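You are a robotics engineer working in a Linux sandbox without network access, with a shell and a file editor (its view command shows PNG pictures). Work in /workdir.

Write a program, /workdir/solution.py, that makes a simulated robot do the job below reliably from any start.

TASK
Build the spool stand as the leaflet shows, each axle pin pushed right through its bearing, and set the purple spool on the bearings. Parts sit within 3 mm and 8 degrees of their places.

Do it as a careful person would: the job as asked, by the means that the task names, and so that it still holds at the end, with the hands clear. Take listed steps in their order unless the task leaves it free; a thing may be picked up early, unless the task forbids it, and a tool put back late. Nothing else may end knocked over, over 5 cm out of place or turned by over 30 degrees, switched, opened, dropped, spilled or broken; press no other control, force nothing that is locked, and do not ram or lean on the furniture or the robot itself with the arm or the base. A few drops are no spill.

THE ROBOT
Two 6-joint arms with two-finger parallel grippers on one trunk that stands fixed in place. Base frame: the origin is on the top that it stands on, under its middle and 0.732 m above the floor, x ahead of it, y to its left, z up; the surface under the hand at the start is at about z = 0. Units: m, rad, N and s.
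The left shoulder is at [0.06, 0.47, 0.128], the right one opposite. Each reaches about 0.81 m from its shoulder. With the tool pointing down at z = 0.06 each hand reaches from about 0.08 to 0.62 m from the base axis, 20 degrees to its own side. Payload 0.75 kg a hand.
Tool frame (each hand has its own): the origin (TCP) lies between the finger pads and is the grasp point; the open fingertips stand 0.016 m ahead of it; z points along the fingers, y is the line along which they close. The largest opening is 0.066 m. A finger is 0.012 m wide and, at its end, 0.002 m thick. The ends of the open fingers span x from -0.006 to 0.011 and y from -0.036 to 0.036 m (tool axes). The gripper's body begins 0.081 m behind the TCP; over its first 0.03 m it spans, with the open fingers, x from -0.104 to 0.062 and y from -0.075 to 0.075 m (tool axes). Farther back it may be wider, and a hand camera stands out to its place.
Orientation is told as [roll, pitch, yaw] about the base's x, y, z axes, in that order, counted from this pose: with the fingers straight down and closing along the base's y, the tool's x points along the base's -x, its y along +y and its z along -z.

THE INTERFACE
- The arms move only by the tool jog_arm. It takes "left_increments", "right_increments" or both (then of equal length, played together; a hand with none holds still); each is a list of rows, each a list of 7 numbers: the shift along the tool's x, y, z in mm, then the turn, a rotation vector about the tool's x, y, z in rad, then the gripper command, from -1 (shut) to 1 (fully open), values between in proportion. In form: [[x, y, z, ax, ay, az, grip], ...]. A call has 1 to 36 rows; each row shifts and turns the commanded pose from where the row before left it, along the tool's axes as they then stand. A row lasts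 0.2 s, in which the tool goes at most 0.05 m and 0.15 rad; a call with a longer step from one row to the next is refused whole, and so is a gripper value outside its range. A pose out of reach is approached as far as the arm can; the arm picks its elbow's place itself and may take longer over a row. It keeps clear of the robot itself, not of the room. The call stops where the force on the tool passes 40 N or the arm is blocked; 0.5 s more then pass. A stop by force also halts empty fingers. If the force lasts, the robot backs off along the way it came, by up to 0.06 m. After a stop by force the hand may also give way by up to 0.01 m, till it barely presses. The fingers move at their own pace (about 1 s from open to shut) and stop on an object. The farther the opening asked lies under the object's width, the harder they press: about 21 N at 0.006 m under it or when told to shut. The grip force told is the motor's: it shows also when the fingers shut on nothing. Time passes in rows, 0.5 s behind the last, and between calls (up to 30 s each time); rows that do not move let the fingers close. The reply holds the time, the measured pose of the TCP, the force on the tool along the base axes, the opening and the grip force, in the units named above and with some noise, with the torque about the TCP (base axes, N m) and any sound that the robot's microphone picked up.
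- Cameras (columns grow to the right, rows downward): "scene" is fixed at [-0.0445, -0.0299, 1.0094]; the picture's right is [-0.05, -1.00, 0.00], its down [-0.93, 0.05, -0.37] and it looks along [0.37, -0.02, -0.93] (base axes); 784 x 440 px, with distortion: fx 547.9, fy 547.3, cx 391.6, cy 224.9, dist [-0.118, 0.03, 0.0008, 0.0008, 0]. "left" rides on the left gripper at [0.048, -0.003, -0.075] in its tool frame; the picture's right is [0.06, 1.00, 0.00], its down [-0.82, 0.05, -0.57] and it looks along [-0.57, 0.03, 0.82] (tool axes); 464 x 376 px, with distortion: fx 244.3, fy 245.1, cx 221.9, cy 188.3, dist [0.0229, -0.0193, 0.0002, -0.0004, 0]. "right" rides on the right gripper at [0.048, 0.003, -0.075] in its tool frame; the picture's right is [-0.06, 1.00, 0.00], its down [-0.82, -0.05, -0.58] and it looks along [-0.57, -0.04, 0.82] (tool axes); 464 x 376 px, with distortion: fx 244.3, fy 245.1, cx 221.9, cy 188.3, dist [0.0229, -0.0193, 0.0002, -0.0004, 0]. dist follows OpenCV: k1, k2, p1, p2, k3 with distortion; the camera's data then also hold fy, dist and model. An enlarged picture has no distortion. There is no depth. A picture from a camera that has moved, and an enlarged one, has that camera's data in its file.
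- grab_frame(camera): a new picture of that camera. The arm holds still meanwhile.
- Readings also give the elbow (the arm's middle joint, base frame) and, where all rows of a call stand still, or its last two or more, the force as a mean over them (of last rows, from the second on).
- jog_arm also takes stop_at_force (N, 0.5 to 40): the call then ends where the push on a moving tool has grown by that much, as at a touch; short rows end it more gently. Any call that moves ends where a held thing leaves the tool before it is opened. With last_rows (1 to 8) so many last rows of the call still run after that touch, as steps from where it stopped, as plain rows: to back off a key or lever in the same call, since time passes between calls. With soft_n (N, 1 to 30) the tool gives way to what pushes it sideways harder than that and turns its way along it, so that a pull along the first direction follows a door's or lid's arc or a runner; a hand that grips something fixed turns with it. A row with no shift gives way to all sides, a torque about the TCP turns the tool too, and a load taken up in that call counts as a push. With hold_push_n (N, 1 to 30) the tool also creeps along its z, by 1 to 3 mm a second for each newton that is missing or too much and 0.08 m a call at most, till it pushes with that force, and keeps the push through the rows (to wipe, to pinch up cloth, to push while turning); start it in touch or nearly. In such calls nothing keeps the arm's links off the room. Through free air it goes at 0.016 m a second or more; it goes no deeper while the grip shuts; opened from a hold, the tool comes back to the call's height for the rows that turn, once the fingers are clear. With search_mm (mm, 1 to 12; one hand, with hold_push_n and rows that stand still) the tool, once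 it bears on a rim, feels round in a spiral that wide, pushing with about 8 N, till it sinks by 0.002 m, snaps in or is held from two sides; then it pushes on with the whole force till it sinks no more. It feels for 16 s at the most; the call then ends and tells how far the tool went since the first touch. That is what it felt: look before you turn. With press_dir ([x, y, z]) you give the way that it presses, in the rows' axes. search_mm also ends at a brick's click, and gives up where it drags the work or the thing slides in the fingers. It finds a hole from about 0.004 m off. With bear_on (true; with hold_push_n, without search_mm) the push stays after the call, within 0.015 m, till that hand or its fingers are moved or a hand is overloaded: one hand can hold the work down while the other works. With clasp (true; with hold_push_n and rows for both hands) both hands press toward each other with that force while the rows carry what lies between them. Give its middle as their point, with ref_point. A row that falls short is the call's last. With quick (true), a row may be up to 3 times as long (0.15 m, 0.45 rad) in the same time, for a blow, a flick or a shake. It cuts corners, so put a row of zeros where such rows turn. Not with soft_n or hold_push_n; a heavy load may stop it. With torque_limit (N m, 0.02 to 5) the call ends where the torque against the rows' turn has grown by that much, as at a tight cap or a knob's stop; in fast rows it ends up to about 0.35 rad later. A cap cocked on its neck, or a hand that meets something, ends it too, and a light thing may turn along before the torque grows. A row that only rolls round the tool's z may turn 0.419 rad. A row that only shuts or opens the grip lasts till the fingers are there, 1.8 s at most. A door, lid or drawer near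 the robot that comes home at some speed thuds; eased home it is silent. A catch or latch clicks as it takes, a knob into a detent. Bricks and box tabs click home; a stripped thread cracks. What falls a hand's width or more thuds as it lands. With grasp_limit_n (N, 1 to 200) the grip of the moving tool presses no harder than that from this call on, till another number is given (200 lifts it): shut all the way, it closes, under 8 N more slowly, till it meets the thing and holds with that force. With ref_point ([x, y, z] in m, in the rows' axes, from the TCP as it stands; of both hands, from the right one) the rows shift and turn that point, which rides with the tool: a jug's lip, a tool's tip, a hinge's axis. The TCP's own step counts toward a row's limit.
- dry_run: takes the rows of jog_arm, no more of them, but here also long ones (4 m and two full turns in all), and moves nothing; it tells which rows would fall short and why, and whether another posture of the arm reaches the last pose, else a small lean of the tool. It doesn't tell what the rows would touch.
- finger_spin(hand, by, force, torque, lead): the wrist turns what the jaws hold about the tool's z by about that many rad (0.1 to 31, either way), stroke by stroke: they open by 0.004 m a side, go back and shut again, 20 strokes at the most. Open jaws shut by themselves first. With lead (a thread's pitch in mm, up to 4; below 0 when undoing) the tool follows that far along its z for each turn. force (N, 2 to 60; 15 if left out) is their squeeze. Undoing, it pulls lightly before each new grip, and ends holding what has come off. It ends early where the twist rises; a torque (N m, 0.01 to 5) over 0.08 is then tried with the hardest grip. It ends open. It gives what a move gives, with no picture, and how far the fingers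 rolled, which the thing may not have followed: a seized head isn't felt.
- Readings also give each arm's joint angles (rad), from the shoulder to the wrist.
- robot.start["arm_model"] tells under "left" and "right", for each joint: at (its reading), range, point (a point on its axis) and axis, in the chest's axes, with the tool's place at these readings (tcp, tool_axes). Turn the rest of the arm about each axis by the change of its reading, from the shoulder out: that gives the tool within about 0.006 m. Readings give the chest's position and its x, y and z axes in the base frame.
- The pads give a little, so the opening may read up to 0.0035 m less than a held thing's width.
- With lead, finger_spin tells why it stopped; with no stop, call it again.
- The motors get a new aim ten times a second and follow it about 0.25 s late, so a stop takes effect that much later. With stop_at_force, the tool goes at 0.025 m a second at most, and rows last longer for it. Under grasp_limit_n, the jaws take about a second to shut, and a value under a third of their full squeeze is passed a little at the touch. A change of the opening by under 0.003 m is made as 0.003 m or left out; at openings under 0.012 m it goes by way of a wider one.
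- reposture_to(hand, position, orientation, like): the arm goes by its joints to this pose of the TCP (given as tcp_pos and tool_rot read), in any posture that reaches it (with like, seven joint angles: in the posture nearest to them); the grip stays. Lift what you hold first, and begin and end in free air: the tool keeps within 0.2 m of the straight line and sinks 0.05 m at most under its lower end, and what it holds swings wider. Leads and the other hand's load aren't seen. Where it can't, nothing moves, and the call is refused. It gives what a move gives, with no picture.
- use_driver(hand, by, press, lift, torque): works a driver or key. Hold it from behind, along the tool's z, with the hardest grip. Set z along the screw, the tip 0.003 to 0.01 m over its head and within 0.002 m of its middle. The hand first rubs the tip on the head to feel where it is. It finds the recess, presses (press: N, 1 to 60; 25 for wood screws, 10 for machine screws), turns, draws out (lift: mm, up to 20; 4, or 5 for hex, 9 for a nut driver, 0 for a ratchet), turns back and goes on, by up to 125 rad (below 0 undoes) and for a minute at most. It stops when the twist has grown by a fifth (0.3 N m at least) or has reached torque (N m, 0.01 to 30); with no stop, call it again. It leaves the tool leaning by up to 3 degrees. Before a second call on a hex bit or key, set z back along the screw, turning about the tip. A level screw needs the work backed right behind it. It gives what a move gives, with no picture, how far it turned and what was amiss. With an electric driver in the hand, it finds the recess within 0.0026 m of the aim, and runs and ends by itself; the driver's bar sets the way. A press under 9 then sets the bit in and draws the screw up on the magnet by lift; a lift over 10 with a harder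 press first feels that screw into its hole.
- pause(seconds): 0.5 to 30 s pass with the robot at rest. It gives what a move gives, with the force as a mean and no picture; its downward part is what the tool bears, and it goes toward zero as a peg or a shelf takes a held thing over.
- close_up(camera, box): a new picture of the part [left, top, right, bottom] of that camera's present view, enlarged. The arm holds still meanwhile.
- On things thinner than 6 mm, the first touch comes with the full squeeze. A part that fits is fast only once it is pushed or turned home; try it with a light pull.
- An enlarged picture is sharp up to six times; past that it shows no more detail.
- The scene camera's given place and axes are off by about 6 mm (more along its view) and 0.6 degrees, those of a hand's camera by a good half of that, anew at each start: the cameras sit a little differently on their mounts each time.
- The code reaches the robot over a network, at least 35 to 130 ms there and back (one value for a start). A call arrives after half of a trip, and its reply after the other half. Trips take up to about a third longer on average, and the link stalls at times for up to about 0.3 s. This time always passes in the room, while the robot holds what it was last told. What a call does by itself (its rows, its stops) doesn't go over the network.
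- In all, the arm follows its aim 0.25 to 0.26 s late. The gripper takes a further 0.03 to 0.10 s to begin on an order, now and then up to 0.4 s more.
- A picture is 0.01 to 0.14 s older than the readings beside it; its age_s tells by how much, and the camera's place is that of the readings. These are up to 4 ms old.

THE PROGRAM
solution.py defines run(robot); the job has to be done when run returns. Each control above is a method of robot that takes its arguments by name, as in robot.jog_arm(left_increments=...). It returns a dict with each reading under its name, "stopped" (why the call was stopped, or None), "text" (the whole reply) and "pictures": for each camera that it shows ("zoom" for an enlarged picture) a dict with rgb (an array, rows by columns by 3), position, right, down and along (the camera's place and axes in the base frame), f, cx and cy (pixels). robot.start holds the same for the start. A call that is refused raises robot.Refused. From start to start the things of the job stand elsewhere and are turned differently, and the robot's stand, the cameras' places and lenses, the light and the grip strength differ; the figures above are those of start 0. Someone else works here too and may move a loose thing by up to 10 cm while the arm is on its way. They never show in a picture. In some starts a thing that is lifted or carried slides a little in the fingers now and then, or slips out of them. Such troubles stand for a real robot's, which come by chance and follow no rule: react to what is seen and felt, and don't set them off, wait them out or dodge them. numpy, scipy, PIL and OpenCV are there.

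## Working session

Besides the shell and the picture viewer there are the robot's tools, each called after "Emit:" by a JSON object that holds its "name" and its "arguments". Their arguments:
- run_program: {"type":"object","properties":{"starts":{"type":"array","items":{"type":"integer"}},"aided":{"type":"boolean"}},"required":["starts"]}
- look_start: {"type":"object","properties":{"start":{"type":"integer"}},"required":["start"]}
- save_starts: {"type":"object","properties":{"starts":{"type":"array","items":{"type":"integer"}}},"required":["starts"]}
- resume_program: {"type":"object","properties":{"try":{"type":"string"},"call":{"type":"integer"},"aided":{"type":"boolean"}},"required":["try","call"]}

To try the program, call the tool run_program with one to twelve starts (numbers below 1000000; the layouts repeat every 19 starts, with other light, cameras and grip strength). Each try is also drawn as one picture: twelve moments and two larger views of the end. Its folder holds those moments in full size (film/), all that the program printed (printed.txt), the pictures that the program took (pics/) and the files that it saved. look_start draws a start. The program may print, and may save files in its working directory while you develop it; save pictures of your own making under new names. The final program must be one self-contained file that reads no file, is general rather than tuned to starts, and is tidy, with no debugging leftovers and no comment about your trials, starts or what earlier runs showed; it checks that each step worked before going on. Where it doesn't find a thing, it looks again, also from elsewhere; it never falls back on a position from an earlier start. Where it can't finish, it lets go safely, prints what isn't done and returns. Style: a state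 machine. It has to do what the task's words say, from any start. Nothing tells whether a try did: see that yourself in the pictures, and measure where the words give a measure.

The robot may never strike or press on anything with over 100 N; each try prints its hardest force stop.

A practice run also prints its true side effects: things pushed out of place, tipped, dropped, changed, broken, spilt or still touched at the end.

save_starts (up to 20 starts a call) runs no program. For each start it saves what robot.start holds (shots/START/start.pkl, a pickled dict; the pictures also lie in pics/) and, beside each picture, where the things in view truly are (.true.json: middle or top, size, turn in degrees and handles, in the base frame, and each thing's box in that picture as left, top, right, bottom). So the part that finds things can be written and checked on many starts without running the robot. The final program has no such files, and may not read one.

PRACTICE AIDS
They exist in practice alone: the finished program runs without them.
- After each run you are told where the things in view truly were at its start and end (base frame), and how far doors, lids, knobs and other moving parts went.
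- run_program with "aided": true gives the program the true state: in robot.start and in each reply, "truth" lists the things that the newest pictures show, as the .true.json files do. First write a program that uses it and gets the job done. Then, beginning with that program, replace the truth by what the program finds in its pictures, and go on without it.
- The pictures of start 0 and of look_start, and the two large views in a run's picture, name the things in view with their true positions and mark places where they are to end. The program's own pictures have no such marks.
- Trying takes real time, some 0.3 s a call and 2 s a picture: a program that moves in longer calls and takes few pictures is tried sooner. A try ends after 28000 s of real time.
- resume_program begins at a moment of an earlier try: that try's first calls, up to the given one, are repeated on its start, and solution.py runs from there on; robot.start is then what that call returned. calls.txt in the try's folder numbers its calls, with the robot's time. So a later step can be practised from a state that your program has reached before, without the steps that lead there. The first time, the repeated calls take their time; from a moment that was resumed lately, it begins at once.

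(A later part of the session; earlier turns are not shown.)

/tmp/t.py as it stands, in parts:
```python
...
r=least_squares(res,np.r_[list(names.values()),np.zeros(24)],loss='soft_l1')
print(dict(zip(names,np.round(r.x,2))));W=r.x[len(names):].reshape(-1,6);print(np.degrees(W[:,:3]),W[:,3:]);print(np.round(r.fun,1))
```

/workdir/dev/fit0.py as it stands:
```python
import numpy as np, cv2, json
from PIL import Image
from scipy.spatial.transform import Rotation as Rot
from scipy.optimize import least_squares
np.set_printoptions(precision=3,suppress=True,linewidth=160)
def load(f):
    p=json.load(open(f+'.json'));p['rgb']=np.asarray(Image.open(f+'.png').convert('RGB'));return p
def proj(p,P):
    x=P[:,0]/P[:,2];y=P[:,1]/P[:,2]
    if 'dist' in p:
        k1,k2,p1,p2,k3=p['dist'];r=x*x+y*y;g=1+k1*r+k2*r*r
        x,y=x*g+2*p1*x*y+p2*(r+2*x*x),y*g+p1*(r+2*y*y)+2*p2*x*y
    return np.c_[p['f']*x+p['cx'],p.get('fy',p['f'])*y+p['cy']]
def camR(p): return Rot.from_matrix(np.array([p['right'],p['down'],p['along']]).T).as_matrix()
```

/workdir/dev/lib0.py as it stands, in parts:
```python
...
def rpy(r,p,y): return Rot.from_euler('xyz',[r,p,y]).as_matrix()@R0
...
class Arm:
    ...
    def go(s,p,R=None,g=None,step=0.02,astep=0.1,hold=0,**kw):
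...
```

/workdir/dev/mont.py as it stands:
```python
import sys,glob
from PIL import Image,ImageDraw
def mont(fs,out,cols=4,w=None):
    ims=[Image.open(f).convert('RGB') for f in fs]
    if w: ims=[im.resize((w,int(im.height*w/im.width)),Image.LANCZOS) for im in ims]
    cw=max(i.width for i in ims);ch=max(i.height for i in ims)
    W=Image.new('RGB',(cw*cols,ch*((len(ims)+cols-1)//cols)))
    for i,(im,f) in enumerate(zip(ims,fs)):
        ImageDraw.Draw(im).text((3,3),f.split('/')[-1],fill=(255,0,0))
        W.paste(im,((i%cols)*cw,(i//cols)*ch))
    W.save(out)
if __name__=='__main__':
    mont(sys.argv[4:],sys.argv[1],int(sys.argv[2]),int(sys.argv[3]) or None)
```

View /tmp/a.png

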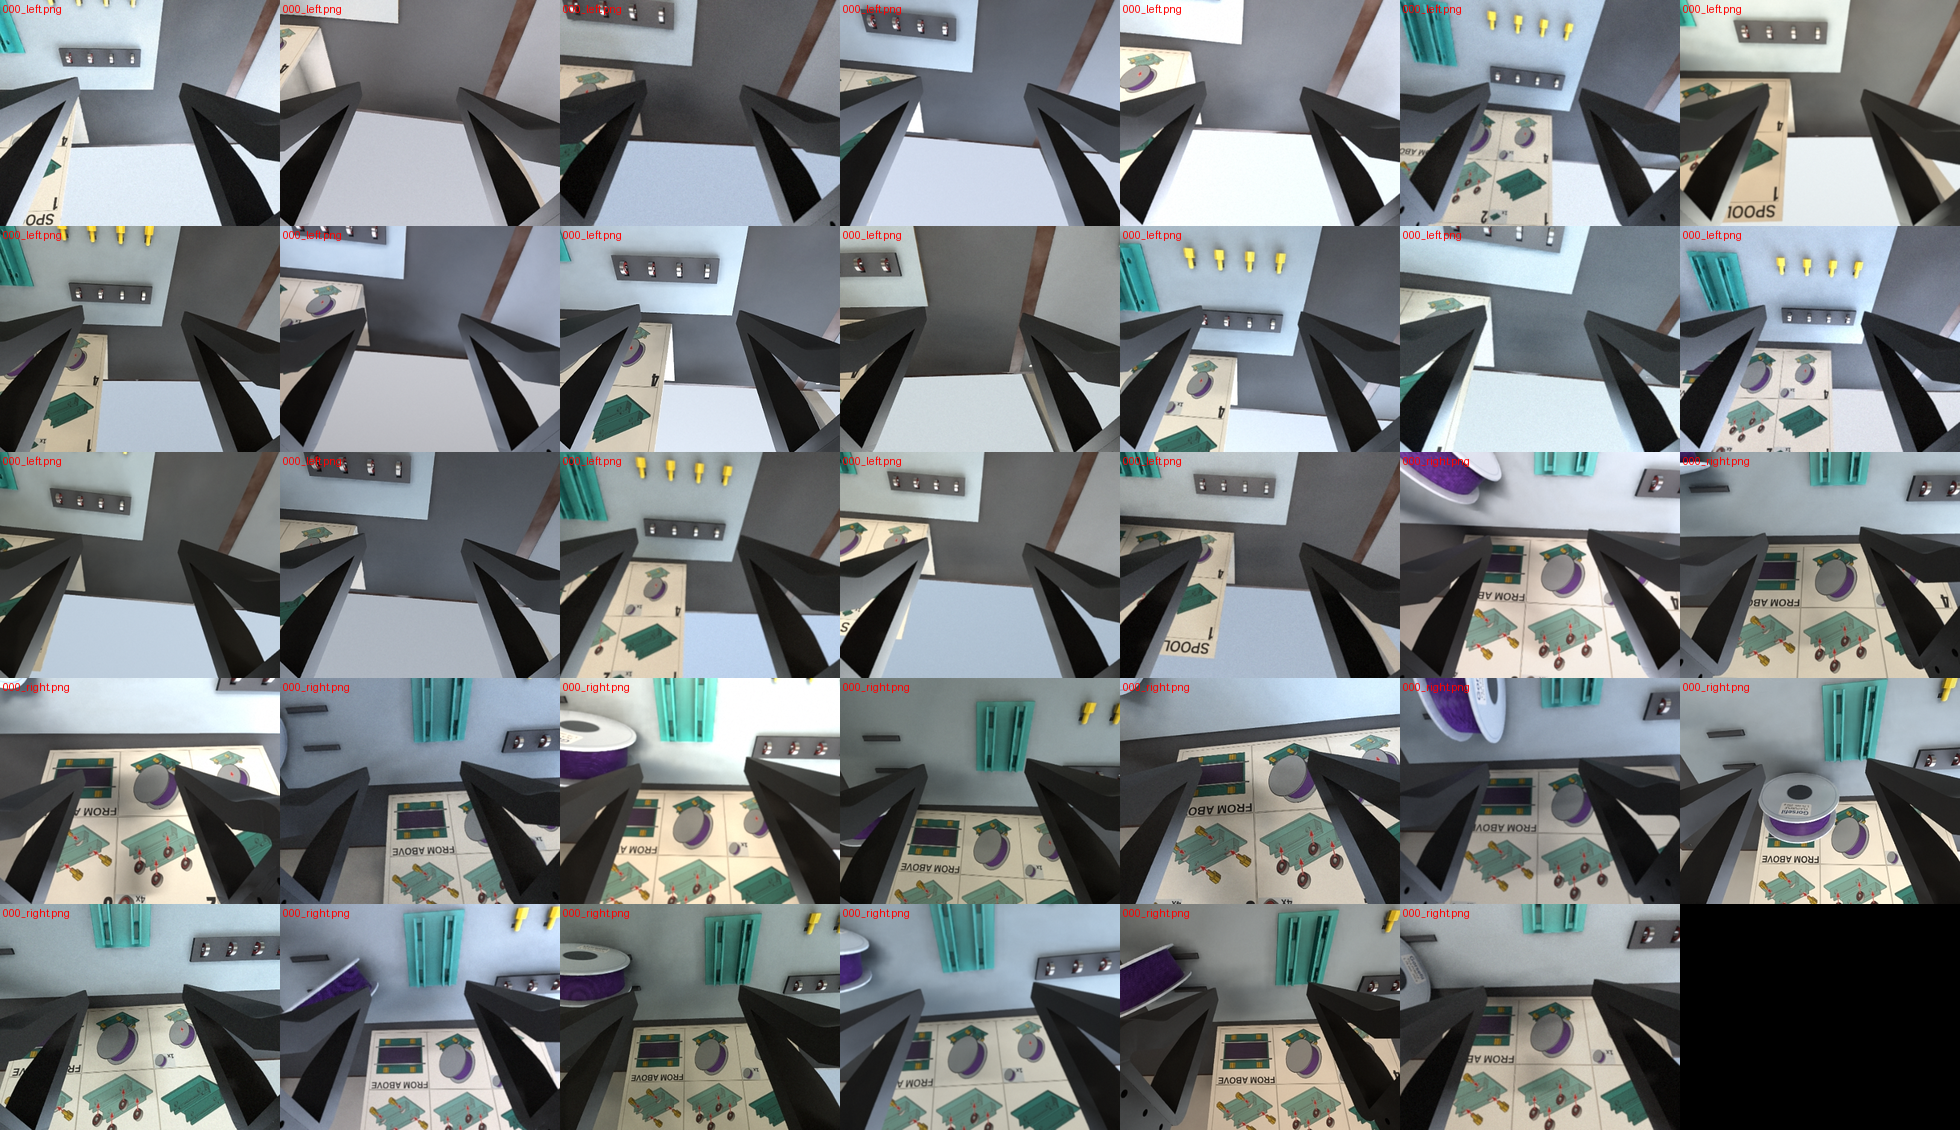

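```bash
cd /workdir; cat > /tmp/t2.py <<'E'
exec(open('/tmp/t.py').read().replace("t/2","t").split("print(dict")[0])
print({k:float(v) for k,v in zip(names,np.round(r.x,2))});W=r.x[len(names):].reshape(-1,6);print(np.degrees(W[:,:3]),W[:,3:]);print(np.round(r.fun,1))
E
python3 /tmp/t2.py
cat dev/lib0.py - > solution.py <<'E'
def run(robot):
    L=Arm(robot,'left')
    def shots(boxes=()):
        robot.grab_frame(camera='left')
        for b in boxes: robot.close_up(camera='left',box=b)
    L.go([0.315,0.10,0.15],rpy(0,0,-np.pi/2))
    L.go([0.315,0.11,0.075],rpy(0,-0.6,-np.pi/2));shots([[116,50,348,238]])
    L.go([0.28,0.105,0.06],rpy(0,-0.7,-np.pi/2));shots([[116,50,348,238],[160,100,280,200]])
    L.go([0.271,0.263,0.09],rpy(0,-0.5,-np.pi/2))
    L.go([0.271,0.29,0.06],rpy(0,-0.5,-np.pi/2));shots([[160,60,290,170]])
    L.go([0.384,0.29,0.08],rpy(0,-0.5,-np.pi/2));shots([[160,20,290,130]])
    L.go([0.30,0.263,0.08],rpy(0,0.5,0));shots([[160,20,290,130]])
    L.go([0.36,0.263,0.07],rpy(0,-0.4,0));shots([[160,60,290,170]])
    L.go([0.36,0.263,0.17],rpy(0,0,0))
    R=Arm(robot,'right')
    R.go([0.28,-0.3,0.25],rpy(0,0,0))
    R.go([0.30,-0.21,0.22],rpy(0,0,0));robot.grab_frame(camera='right')
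    R.go([0.372,-0.214,0.22],rpy(0,0,-np.pi/2));robot.grab_frame(camera='right')
    R.go([0.372,-0.214,0.22],rpy(0,0.4,-np.pi/2));robot.grab_frame(camera='right')
    R.go([0.372,-0.214,0.19],rpy(0,0.0,-np.pi/2));robot.grab_frame(camera='right')
    R.go([0.372,-0.214,0.22],rpy(0,0.0,0))
    R.go([0.315,0.025,0.2],rpy(0,0.0,0))
    R.go([0.2,-0.02,0.09],rpy(0,-0.3,0.6));robot.grab_frame(camera='right');robot.close_up(camera='right',box=[116,50,348,238])
E
```

```text
{'t': 5.31, 'a': 55.05, 'yc': 23.81, 'wo': 8.0, 'wi': 3.8, 'cy': 1.57, 'cz': 1.18, 'hf': 19.3, 'pl': 10.43, 'pc': 2.75, 'hx': 35.93, 'hz': 18.68, 'cr': 5.12}
[[ 1.222 -2.262 -3.329]
 [ 1.485 -0.621 -2.775]
 [ 3.023 -1.8   -4.244]
 [-0.271 -2.468 -3.717]] [[ 2.52   3.553 -1.346]
 [ 4.609  0.542 -5.631]
 [-7.085 -3.132 -4.716]
 [ 4.869 -2.888 -3.151]]
[ -0.5   1.8   0.7   1.2   0.5  -0.3  -0.5  -0.6   0.4   0.1  -1.3  -0.1   0.5   0.2  -2.    0.1   0.2  -0.7   0.   -0.2   0.4  -0.2   0.6  -0.3  -0.1   0.1
  -0.4   0.    1.8  -0.2  -0.6   0.1   0.1  -1.4  -0.2  -1.6   0.7  -0.2   1.6   0.1  -1.6   0.2  -0.2  -0.1   0.    0.1   0.5   0.4  -1.4  -0.1  -0.9   0.2
   1.2   0.3  -0.1   0.6  -0.    0.2   5.5  -0.6  -0.7   0.1  -0.7  -0.8   0.4  -1.6   0.3   0.8  -4.    4.2   0.9   1.7   0.7   0.1  -0.5  -1.1   0.3  -0.5
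   0.2  -0.5  -0.8  -0.5  -0.3   1.1  -0.4   0.6  -2.    0.1   0.9   0.1  -0.5  -1.3  -1.   -1.2  -0.    0.4   1.1   1.    4.1   0.9   3.4   0.4  -1.6  -0.6
   0.9   1.4  -0.4  -1.   -0.1  -0.1  -0.1   0.8  -0.1  -0.3   0.4   0.4   0.2  -0.6  -1.   -0.2   0.1   0.4  -0.1   0.1   1.2   0.2   0.   -0.    1.    0.3
  -0.   -0.5   0.3   0.  -12.6   0.4  -0.3  -0.9]
```

Emit:
{"name": "run_program", "arguments": {"starts": [0]}}

```text
start 0: the program ran to its end; ended at 43 s after 36 calls; force stops 0; side effects: none; picture: runs/005_start0/film.png
truly, at the start (base frame, m): ball bearing middle [0.384, 0.315, 0.02], turned 0.0 degrees; axle pin middle [0.271, 0.315, 0.017], turned -90.0 degrees; ball bearing middle [0.384, 0.267, 0.02], turned 0.0 degrees; axle pin middle [0.271, 0.263, 0.017], turned -90.0 degrees; ball bearing middle [0.384, 0.219, 0.02], turned 0.0 degrees; axle pin middle [0.271, 0.211, 0.017], turned -90.0 degrees; ball bearing middle [0.384, 0.171, 0.02], turned 0.0 degrees; axle pin middle [0.271, 0.159, 0.017], turned -90.0 degrees; small filament spool middle [0.372, -0.214, 0.079], turned 7.0 degrees; stand base middle [0.315, 0.025, 0.022], turned -90.0 degrees; stand kit board middle [0.325, 0.025, 0.009], turned -90.0 degrees
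truly, at the end (base frame, m): ball bearing middle [0.384, 0.315, 0.02], turned 0.0 degrees; axle pin middle [0.271, 0.315, 0.017], turned -90.0 degrees; ball bearing middle [0.384, 0.267, 0.02], turned 0.0 degrees; axle pin middle [0.271, 0.263, 0.017], turned -90.0 degrees; ball bearing middle [0.384, 0.219, 0.02], turned 0.0 degrees; axle pin middle [0.271, 0.211, 0.017], turned -90.0 degrees; ball bearing middle [0.384, 0.171, 0.02], turned 0.0 degrees; axle pin middle [0.271, 0.159, 0.017], turned -90.0 degrees; small filament spool middle [0.372, -0.214, 0.079], turned 7.0 degrees; stand base middle [0.315, 0.025, 0.022], turned -90.0 degrees; stand kit board middle [0.325, 0.025, 0.009], turned -90.0 degrees; spool stand leaflet middle [0.591, -0.045, 0.133], turned -90.0 degrees
left cmd [0.315 0.1   0.15 ] err mm [-0.5  3.4  2. ] deg [ 0.2869 -0.1136  0.3891] F [-8.4, 12.9, -2.1] w 0.0659 None [] t 3.8 3.38
left cmd [0.315 0.11  0.075] err mm [-0.4 -0.4 -8.1] deg [ 1.3759  0.7613 -0.6348] F [8.9, -10.4, -2.4] w 0.0659 None [] t 5.6 1.7
left cmd [0.28  0.105 0.06 ] err mm [ 1.8  0.5 -8.7] deg [ 1.3172  0.6206 -0.4068] F [10.5, -8.6, -5.8] w 0.0659 None [] t 6.9 0.89
left cmd [0.271 0.263 0.09 ] err mm [ 1.5 -2.9 -3. ] deg [-0.116   0.6028 -0.0554] F [11.2, -7.6, -4.2] w 0.0659 None [] t 9.6 1.44
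left cmd [0.271 0.29  0.06 ] err mm [ 1.4 -3.3  5.1] deg [-0.4656 -0.9497 -0.3454] F [-0.2, -0.6, 7.0] w 0.0659 None [] t 10.8 0.99
left cmd [0.384 0.29  0.08 ] err mm [-2.9 -0.6  1.2] deg [-0.3456 -0.5008 -0.1365] F [-11.2, 1.1, -1.9] w 0.0659 None [] t 12.9 1.16
left cmd [0.3   0.263 0.08 ] err mm [0.6 1.5 0.4] deg [-0.2034 -0.515  -0.2921] F [-10.3, 7.5, -0.6] w 0.0659 None [] t 17.5 3.71
left cmd [0.36  0.263 0.07 ] err mm [-0.1  0.6 -6.8] deg [0.8457 1.2049 0.5773] F [10.6, -9.1, -3.8] w 0.0659 None [] t 20.1 1.68
left cmd [0.36  0.263 0.17 ] err mm [-1.7  1.3  0.5] deg [-0.2881 -0.6295 -0.2881] F [-10.8, 6.7, -3.8] w 0.0659 None [] t 21.9 1.1
right cmd [ 0.28 -0.3   0.25] err mm [ 1.   0.4 -7.2] deg [-0.8015  0.631  -0.1102] F [0.0, -1.7, -7.8] w 0.0659 None [] t 24.8 2.14
right cmd [ 0.3  -0.21  0.22] err mm [-2.3 -3.8 -1. ] deg [-0.573  0.     0.   ] F [-7.9, -8.9, -3.8] w 0.0659 None [] t 26.4 1.65
right cmd [ 0.372 -0.214  0.22 ] err mm [-2.1  0.5 -0.2] deg [-0.2834 -0.5745  0.62  ] F [-11.1, -9.1, -7.1] w 0.0659 None [] t 30.3 2.47
right cmd [ 0.372 -0.214  0.22 ] err mm [ 1.9  1.2 -9.5] deg [-1.6039  0.6379  0.1899] F [13.0, 7.6, 3.8] w 0.0659 None [] t 31.8 1.04
right cmd [ 0.372 -0.214  0.19 ] err mm [-0.3 -1.1  0.4] deg [-0.0007 -0.6303 -0.1263] F [-11.0, -8.9, -6.7] w 0.0659 None [] t 33.4 1.08
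right cmd [ 0.372 -0.214  0.22 ] err mm [ 0.1 -1.1 -1.2] deg [-0.689  -0.283  -0.5747] F [-9.2, -9.0, -7.4] w 0.0659 None [] t 37.3 3.4
right cmd [0.315 0.025 0.2  ] err mm [  6.3 -21.7  -2.5] deg [-0.9159 -0.4029  0.226 ] F [-1.7, -4.7, 1.1] w 0.0659 None [] t 40.5 2.96
right cmd [ 0.2  -0.02  0.09] err mm [  7.3 -23.5 -14.9] deg [-2.6099  0.0231 -0.8044] F [5.0, 16.5, -1.4] w 0.0659 None [] t 43.0 2.0
```

```bash
cd /workdir; d=$(ls -d runs/* | tail -1); echo $d;  python3 dev/mont.py /tmp/a.png 4 464 $(ls $d/pics/0*png | tail -n +4)
```

```text
runs/005_start0
```

View /tmp/a.png

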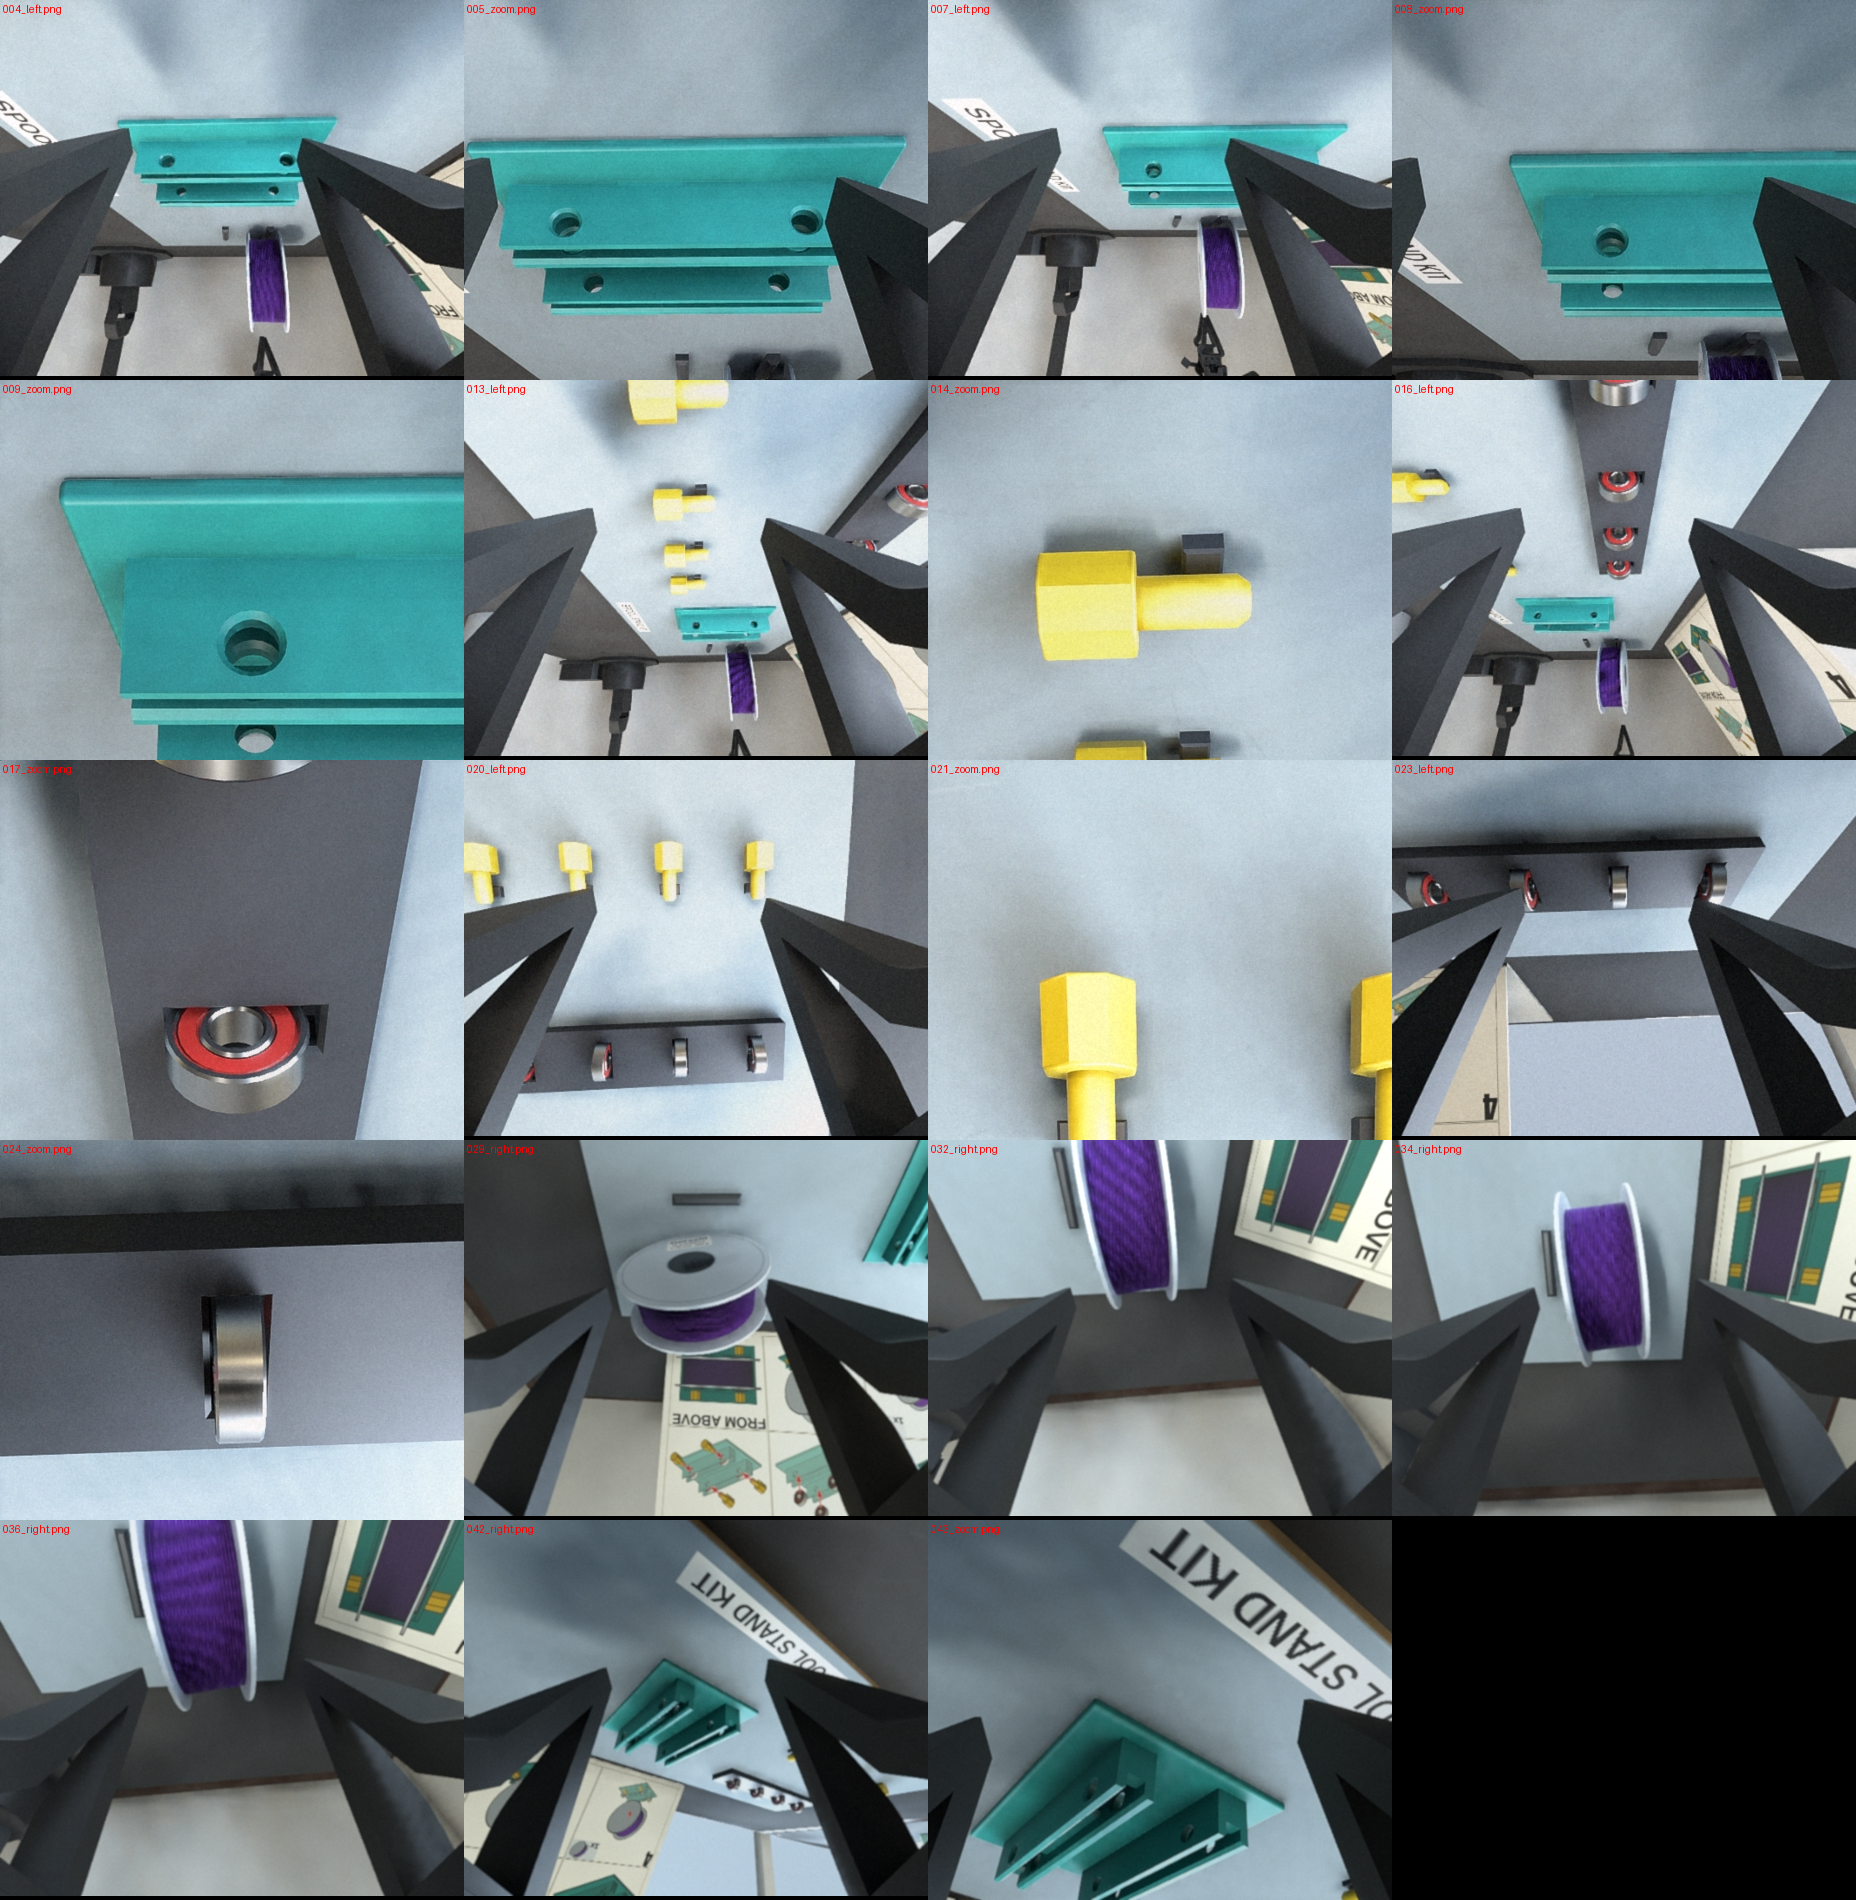

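```bash
cd /workdir; cat > dev/core.py <<'E'
import numpy as np, cv2, json
from PIL import Image
from scipy.spatial.transform import Rotation as Rot
from scipy.optimize import least_squares
np.set_printoptions(precision=3,suppress=True,linewidth=160)
def load(f):
    p=json.load(open(f+'.json'));p['rgb']=np.asarray(Image.open(f+'.png').convert('RGB'));return p
def unit(v): return v/np.linalg.norm(v,axis=-1,keepdims=True)
def pose(R=None,t=(0,0,0)):
    T=np.eye(4);T[:3,3]=t
    if R is not None:T[:3,:3]=R
    return T
def app(T,P): return P@T[:3,:3].T+T[:3,3]
inv=np.linalg.inv
def rv(w): return Rot.from_rotvec(w).as_matrix()
class Pic:
    def __init__(s,p):
        s.rgb=p['rgb'];s.f=np.array([p['f'],p.get('fy',p['f'])]);s.c=np.array([p['cx'],p['cy']]);s.dist=p.get('dist')
        s.T=pose(Rot.from_matrix(np.array([p['right'],p['down'],p['along']]).T).as_matrix(),np.array(p['position'])*1e3)
        s.img=cv2.GaussianBlur(np.sqrt(s.rgb.astype(np.float32)+4),(0,0),0.7);s.h,s.w=s.rgb.shape[:2]
    def proj(s,P):
        z=np.maximum(P[:,2],1.)
        x=P[:,0]/z;y=P[:,1]/z
        if s.dist is not None:
            k1,k2,p1,p2,k3=s.dist;r=np.minimum(x*x+y*y,2);g=1+k1*r+k2*r*r
            x,y=x*g+2*p1*x*y+p2*(r+2*x*x),y*g+p1*(r+2*y*y)+2*p2*x*y
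        return np.c_[x,y]*s.f+s.c
    def profiles(s,uv,n,reach):
        o=np.arange(-reach-1,reach+2,dtype=np.float32);t=np.c_[-n[:,1],n[:,0]];acc=0
        for a in(-2,-1,0,1,2):
            m=(uv+a*t)[:,None]+o[None,:,None]*n[:,None]
            acc=acc+cv2.remap(s.img,m[...,0].astype('f4'),m[...,1].astype('f4'),cv2.INTER_LINEAR,borderMode=cv2.BORDER_REPLICATE)
        return acc/5
def seg(a,b,step=2.):
    a=np.array(a,float);b=np.array(b,float);L=np.linalg.norm(b-a);return a,b
def box(lo,hi,extra=()):
    pl=[]
    for i in range(3):
        e=np.zeros(3);e[i]=1;pl+=[np.r_[e,hi[i]],np.r_[-e,-lo[i]]]
    return np.array(pl+list(extra))
def hidden(P,eye,solids,eps=0.15):
    out=np.zeros(len(P),bool);D=eye-P
    for S in solids:
        a=S[:,3]-eps-P@S[:,:3].T;b=D@S[:,:3].T
        t=a/np.where(np.abs(b)<1e-9,1e-9,b)
        lo=np.where(b<0,t,0).max(1);hi=np.where(b>=0,t,1).min(1)
        out|=np.maximum(lo,0)<np.minimum(hi,1)
    return out
E
cat > dev/basefit.py <<'E'
import sys;sys.path.insert(0,'dev')
from core import *
G=dict(t=4.,r=1.,a=55.,yc=23.8,wo=8.,wi=3.9,cy=1.6,cz=1.5,hf=18.5,pl=11.4,pc=1.6,hx=36.,hz=17.5,cr=5.1,H=26.,Lx=62.,Ly=48.)
def model(g,eye):
    globals().update(g);P=[];T=[];K=[]
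    def line(A,B,n,k):
        A=np.array(A,float);B=np.array(B,float);u=(np.arange(n)+.5)/n
        P.append(A+u[:,None]*(B-A));T.append(np.tile(unit(B-A),(n,1)));K.extend([k]*n)
    sol=[]
    for sx in(-1,1):
        for ax,(L,M) in enumerate(((Lx,Ly),(Ly,Lx))):
            out=sx*eye[ax]-L
            z=r if out>0 else t-r
            nn=unit(np.array([eye[2]-z,-(out+r)]))
            A=np.zeros(3);A[ax]=sx*(L-r+r*nn[0]);A[2]=z+r*nn[1];A[1-ax]=-M+2;B=A.copy();B[1-ax]=M-2
            line(A,B,40,1 if out>0 else 0)
    for sy in(-1,1):
        c=sy*yc
        for sw in(-1,1):
            yo=c+sw*wo;yi=c+sw*wi;ym=c+sw*(wi+cy)
            nrm=unit(np.array([0,-sw*cz,cy]))
            sol.append(box([-a,min(yo,yi),0],[a,max(yo,yi),H],[np.r_[nrm,nrm@[0,ym,H]]]))
            line([-a,yo,H],[a,yo,H],40,2);line([-a,ym,H],[a,ym,H],40,3);line([-a,yi,H-cz],[a,yi,H-cz],40,4);line([-a,yo,t],[a,yo,t],40,5)
            for sx in(-1,1):
                line([sx*a,yo,t],[sx*a,yo,H],8,6);line([sx*a,yo,H],[sx*a,yi,H],2,7);line([sx*a,yi,hf],[sx*a,yi,H-cz],2,7)
                if sw==sy or True:
                    y=yo if sw==sy else yi
                    if (eye[1]-y)*sy>0:
                        an=np.arange(20)*np.pi/10
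                        P.append(np.c_[sx*hx+cr*np.cos(an),np.full(20,y),hz+cr*np.sin(an)]);T.append(np.c_[-np.sin(an),0*an,np.cos(an)]);K.extend([8]*20)
        for x0,x1 in((-a,-hx-pl),(-hx+pl,hx-pl),(hx+pl,a)): sol.append(box([x0,c-wi-1,0],[x1,c+wi+1,hf-2]))
        for sx in(-1,1):
            line([sx*a,c-wo,t],[sx*a,c+wo,t],6,9);line([sx*a,c-wi,hf],[sx*a,c+wi,hf],3,10)
            for sp in(-1,1): line([sx*hx+sp*(pl+pc),c-wi,hf],[sx*hx+sp*(pl+pc),c+wi,hf],3,11)
    return np.vstack(P),np.vstack(T),np.array(K),sol
def search(pic,Tco,P,T,reach,sil=False):
    Pc=app(Tco,P);uv=pic.proj(Pc);d=pic.proj(app(Tco,P+0.1*T))-uv
    n=unit(np.c_[-d[:,1],d[:,0]]+1e-12)
    pr=pic.profiles(uv,n,reach)
    g=np.linalg.norm(pr[:,2:]-pr[:,:-2],axis=2)
    o=np.arange(-reach,reach+1)
    pk=np.zeros_like(g,bool);pk[:,1:-1]=(g[:,1:-1]>=g[:,2:])&(g[:,1:-1]>g[:,:-2])
    sc=np.minimum(g,1.5)*pk*np.exp(-(o/(0.7*reach))**2);i=np.clip(sc.argmax(1),1,2*reach-1);j=np.arange(len(P))
    a,b,c=g[j,i-1],g[j,i],g[j,i+1];off=o[i]+np.clip(.5*(a-c)/(a-2*b+c-1e-9),-.5,.5)
    q=pr**2;teal=(q[...,1]-q[...,0])/(q[...,1]+q[...,0])
    l=teal[j,np.maximum(i+1-3,0)];r_=teal[j,np.minimum(i+1+3,2*reach+2)]
    dark=np.minimum(*[np.where(teal[j,k]<0.15,q[j,k,1],255) for k in(np.maximum(i+1-3,0),np.minimum(i+1+3,2*reach+2))])<60
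    ok=(sc.max(1)>0.15)&(uv[:,0]>3)&(uv[:,0]<pic.w-4)&(uv[:,1]>3)&(uv[:,1]<pic.h-4)&(np.maximum(l,r_)>0.15)&~dark&(Pc[:,2]>20)
    return uv+off[:,None]*n,n,ok,np.minimum(b,1.)
def draw(pic,Tco,g,sc=2):
    eye=inv(Tco)[:3,3];P,T,K,sol=model(g,eye);v=~hidden(P,eye,sol)
    im=cv2.resize((255*(pic.rgb/255.)**.7).astype('uint8'),None,fx=sc,fy=sc,interpolation=cv2.INTER_CUBIC)
    for u in pic.proj(app(Tco,P[v])): cv2.circle(im,tuple(((u+.5)*sc-.5).round().astype(int).tolist()),1,(255,0,0),-1)
    return im
if __name__=='__main__':
    import pickle
    sets=[('004',[53,54]),('004',[56,57]),('004',[61,62]),('004',[64,65]),('004',[67,68]),('004',[72,73]),('004',[76,77]),('004',[79,80]),('005',[4,5]),('005',[7,8,9]),('003',[35]),('003',[38,39])]
    import glob
    S=[[Pic(load(glob.glob(f'runs/{r}_start0/pics/{i:03d}_*.png')[0][:-4])) for i in ii] for r,ii in sets]
    B=pose(t=[315,25,9])
    Ts=[]
    for ps in S:
        # coarse: brute search of camera turn by silhouette overlap
        pic=ps[0];q=cv2.GaussianBlur(pic.rgb.astype('f4'),(0,0),1);teal=((q[...,1]-q[...,0])/(q[...,1]+q[...,0]+10)>0.15).astype('f4');known=(teal>0)|(q[...,1]>75)
        Tc=pic.T.copy();Tc[:3,:3]=rv(np.radians([1.3,-2,-3.4]))@Tc[:3,:3];Tc[:3,3]+=[1,0,-3.5];T0=inv(Tc)@B
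        X=np.array([[x,y,z] for x in(-1,1) for y in(-1,1) for z in(0,1)],float)
        def cost(w):
            Tt=T0@pose(rv(w[:3]*.01),w[3:]);m=np.zeros((pic.h*2,pic.w*2),'u1')
            for hb in(X*[62,48,4],X*[55,8,26]+[0,24,0],X*[55,8,26]-[0,24,0]):
                cv2.fillConvexPoly(m,cv2.convexHull((pic.proj(app(Tt,hb))*2*16+8).astype('i4')),255,cv2.LINE_AA,4)
            m=cv2.GaussianBlur(cv2.resize(m,(pic.w,pic.h),interpolation=cv2.INTER_AREA).astype('f4')/255,(0,0),2)
            return np.r_[((m-cv2.GaussianBlur(teal,(0,0),2))*known)[::2,::2].ravel(),w*.3]
        w=np.zeros(6)
        for _ in range(25):
            r0=cost(w);J=np.array([(cost(w+e*.5)-cost(w-e*.5)) for e in np.eye(6)]).T;w-=np.linalg.lstsq(J,r0,rcond=None)[0]
        Ts.append(T0@pose(rv(w[:3]*.01),w[3:]))
    free=[k for k in G if k not in('Lx','pl')]
    g=dict(G)
    for it,reach in enumerate([6,5,4,4,3,3,3,3]):
        M=[]
        for ps,Tco in zip(S,Ts):
            eye=inv(Tco)[:3,3];P,T,K,sol=model(g,eye);v=~hidden(P,eye,sol);m=[]
            for pic in ps:
                e,n,ok,st=search(pic,Tco,P,T,reach+(2 if pic.dist is None else 0));m.append((e,n,ok&v,st))
            M.append((eye,m))
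        def res(x,byk=False):
            gg=dict(g);gg.update(zip(free,x));out=[];kk=[]
            for i,(ps,Tco,(eye,m)) in enumerate(zip(S,Ts,M)):
                w=x[len(free)+6*i:][:6];Tt=Tco@pose(rv(w[:3]*.01),w[3:]);P,_,K,_=model(gg,eye)
                for pic,(e,n,ok,st) in zip(ps,m):
                    out.append((((pic.proj(app(Tt,P))-e)*n).sum(1)*st)[ok]);kk.append(K[ok])
            if byk: return np.concatenate(out),np.concatenate(kk)
            return np.r_[np.concatenate(out),(x[:len(free)]-[G[k] for k in free])*.5]
        r_=least_squares(res,np.r_[[g[k] for k in free],np.zeros(6*len(S))],loss='cauchy',f_scale=.4,max_nfev=6)
        e,kk=res(r_.x,True)
        g.update(zip(free,r_.x));Ts=[Tco@pose(rv(w[:3]*.01),w[3:]) for Tco,w in zip(Ts,r_.x[len(free):].reshape(-1,6))]
        print({k:round(float(v),2) for k,v in g.items()},np.median(np.abs(e)))
    print({int(k):(int((kk==k).sum()),round(float(np.median(np.abs(e[kk==k]))),2)) for k in set(kk)})
    for ps,Tco in zip(S,Ts):
        Tc=B@inv(Tco);print(ps[0].T[:3,3],np.degrees(Rot.from_matrix(Tc[:3,:3]@ps[0].T[:3,:3].T).as_rotvec()),Tc[:3,3]-ps[0].T[:3,3])
    pickle.dump((g,Ts),open('/tmp/bf.pkl','wb'))
    ims=[draw(S[i][j],Ts[i],g) for i,j in((1,1),(4,1),(7,1),(9,2))]
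    Image.fromarray(np.vstack([np.hstack(ims[:2]),np.hstack(ims[2:])])).save('/tmp/a.png')
E
time python3 dev/basefit.py
```

```text
Traceback (most recent call last):
  File "/workdir/dev/basefit.py", line 94, in <module>
    r_=least_squares(res,np.r_[[g[k] for k in free],np.zeros(6*len(S))],loss='cauchy',f_scale=.4,max_nfev=6)
  File "/workdir/dev/basefit.py", line 91, in res
    out.append((((pic.proj(app(Tt,P))-e)*n).sum(1)*st)[ok]);kk.append(K[ok])
                  ~~~~~~~~~~~~~~~~~~~^~
ValueError: operands could not be broadcast together with shapes (1036,2) (996,2) 

real	0m17.410s
user	0m28.457s
sys	0m0.366s
```

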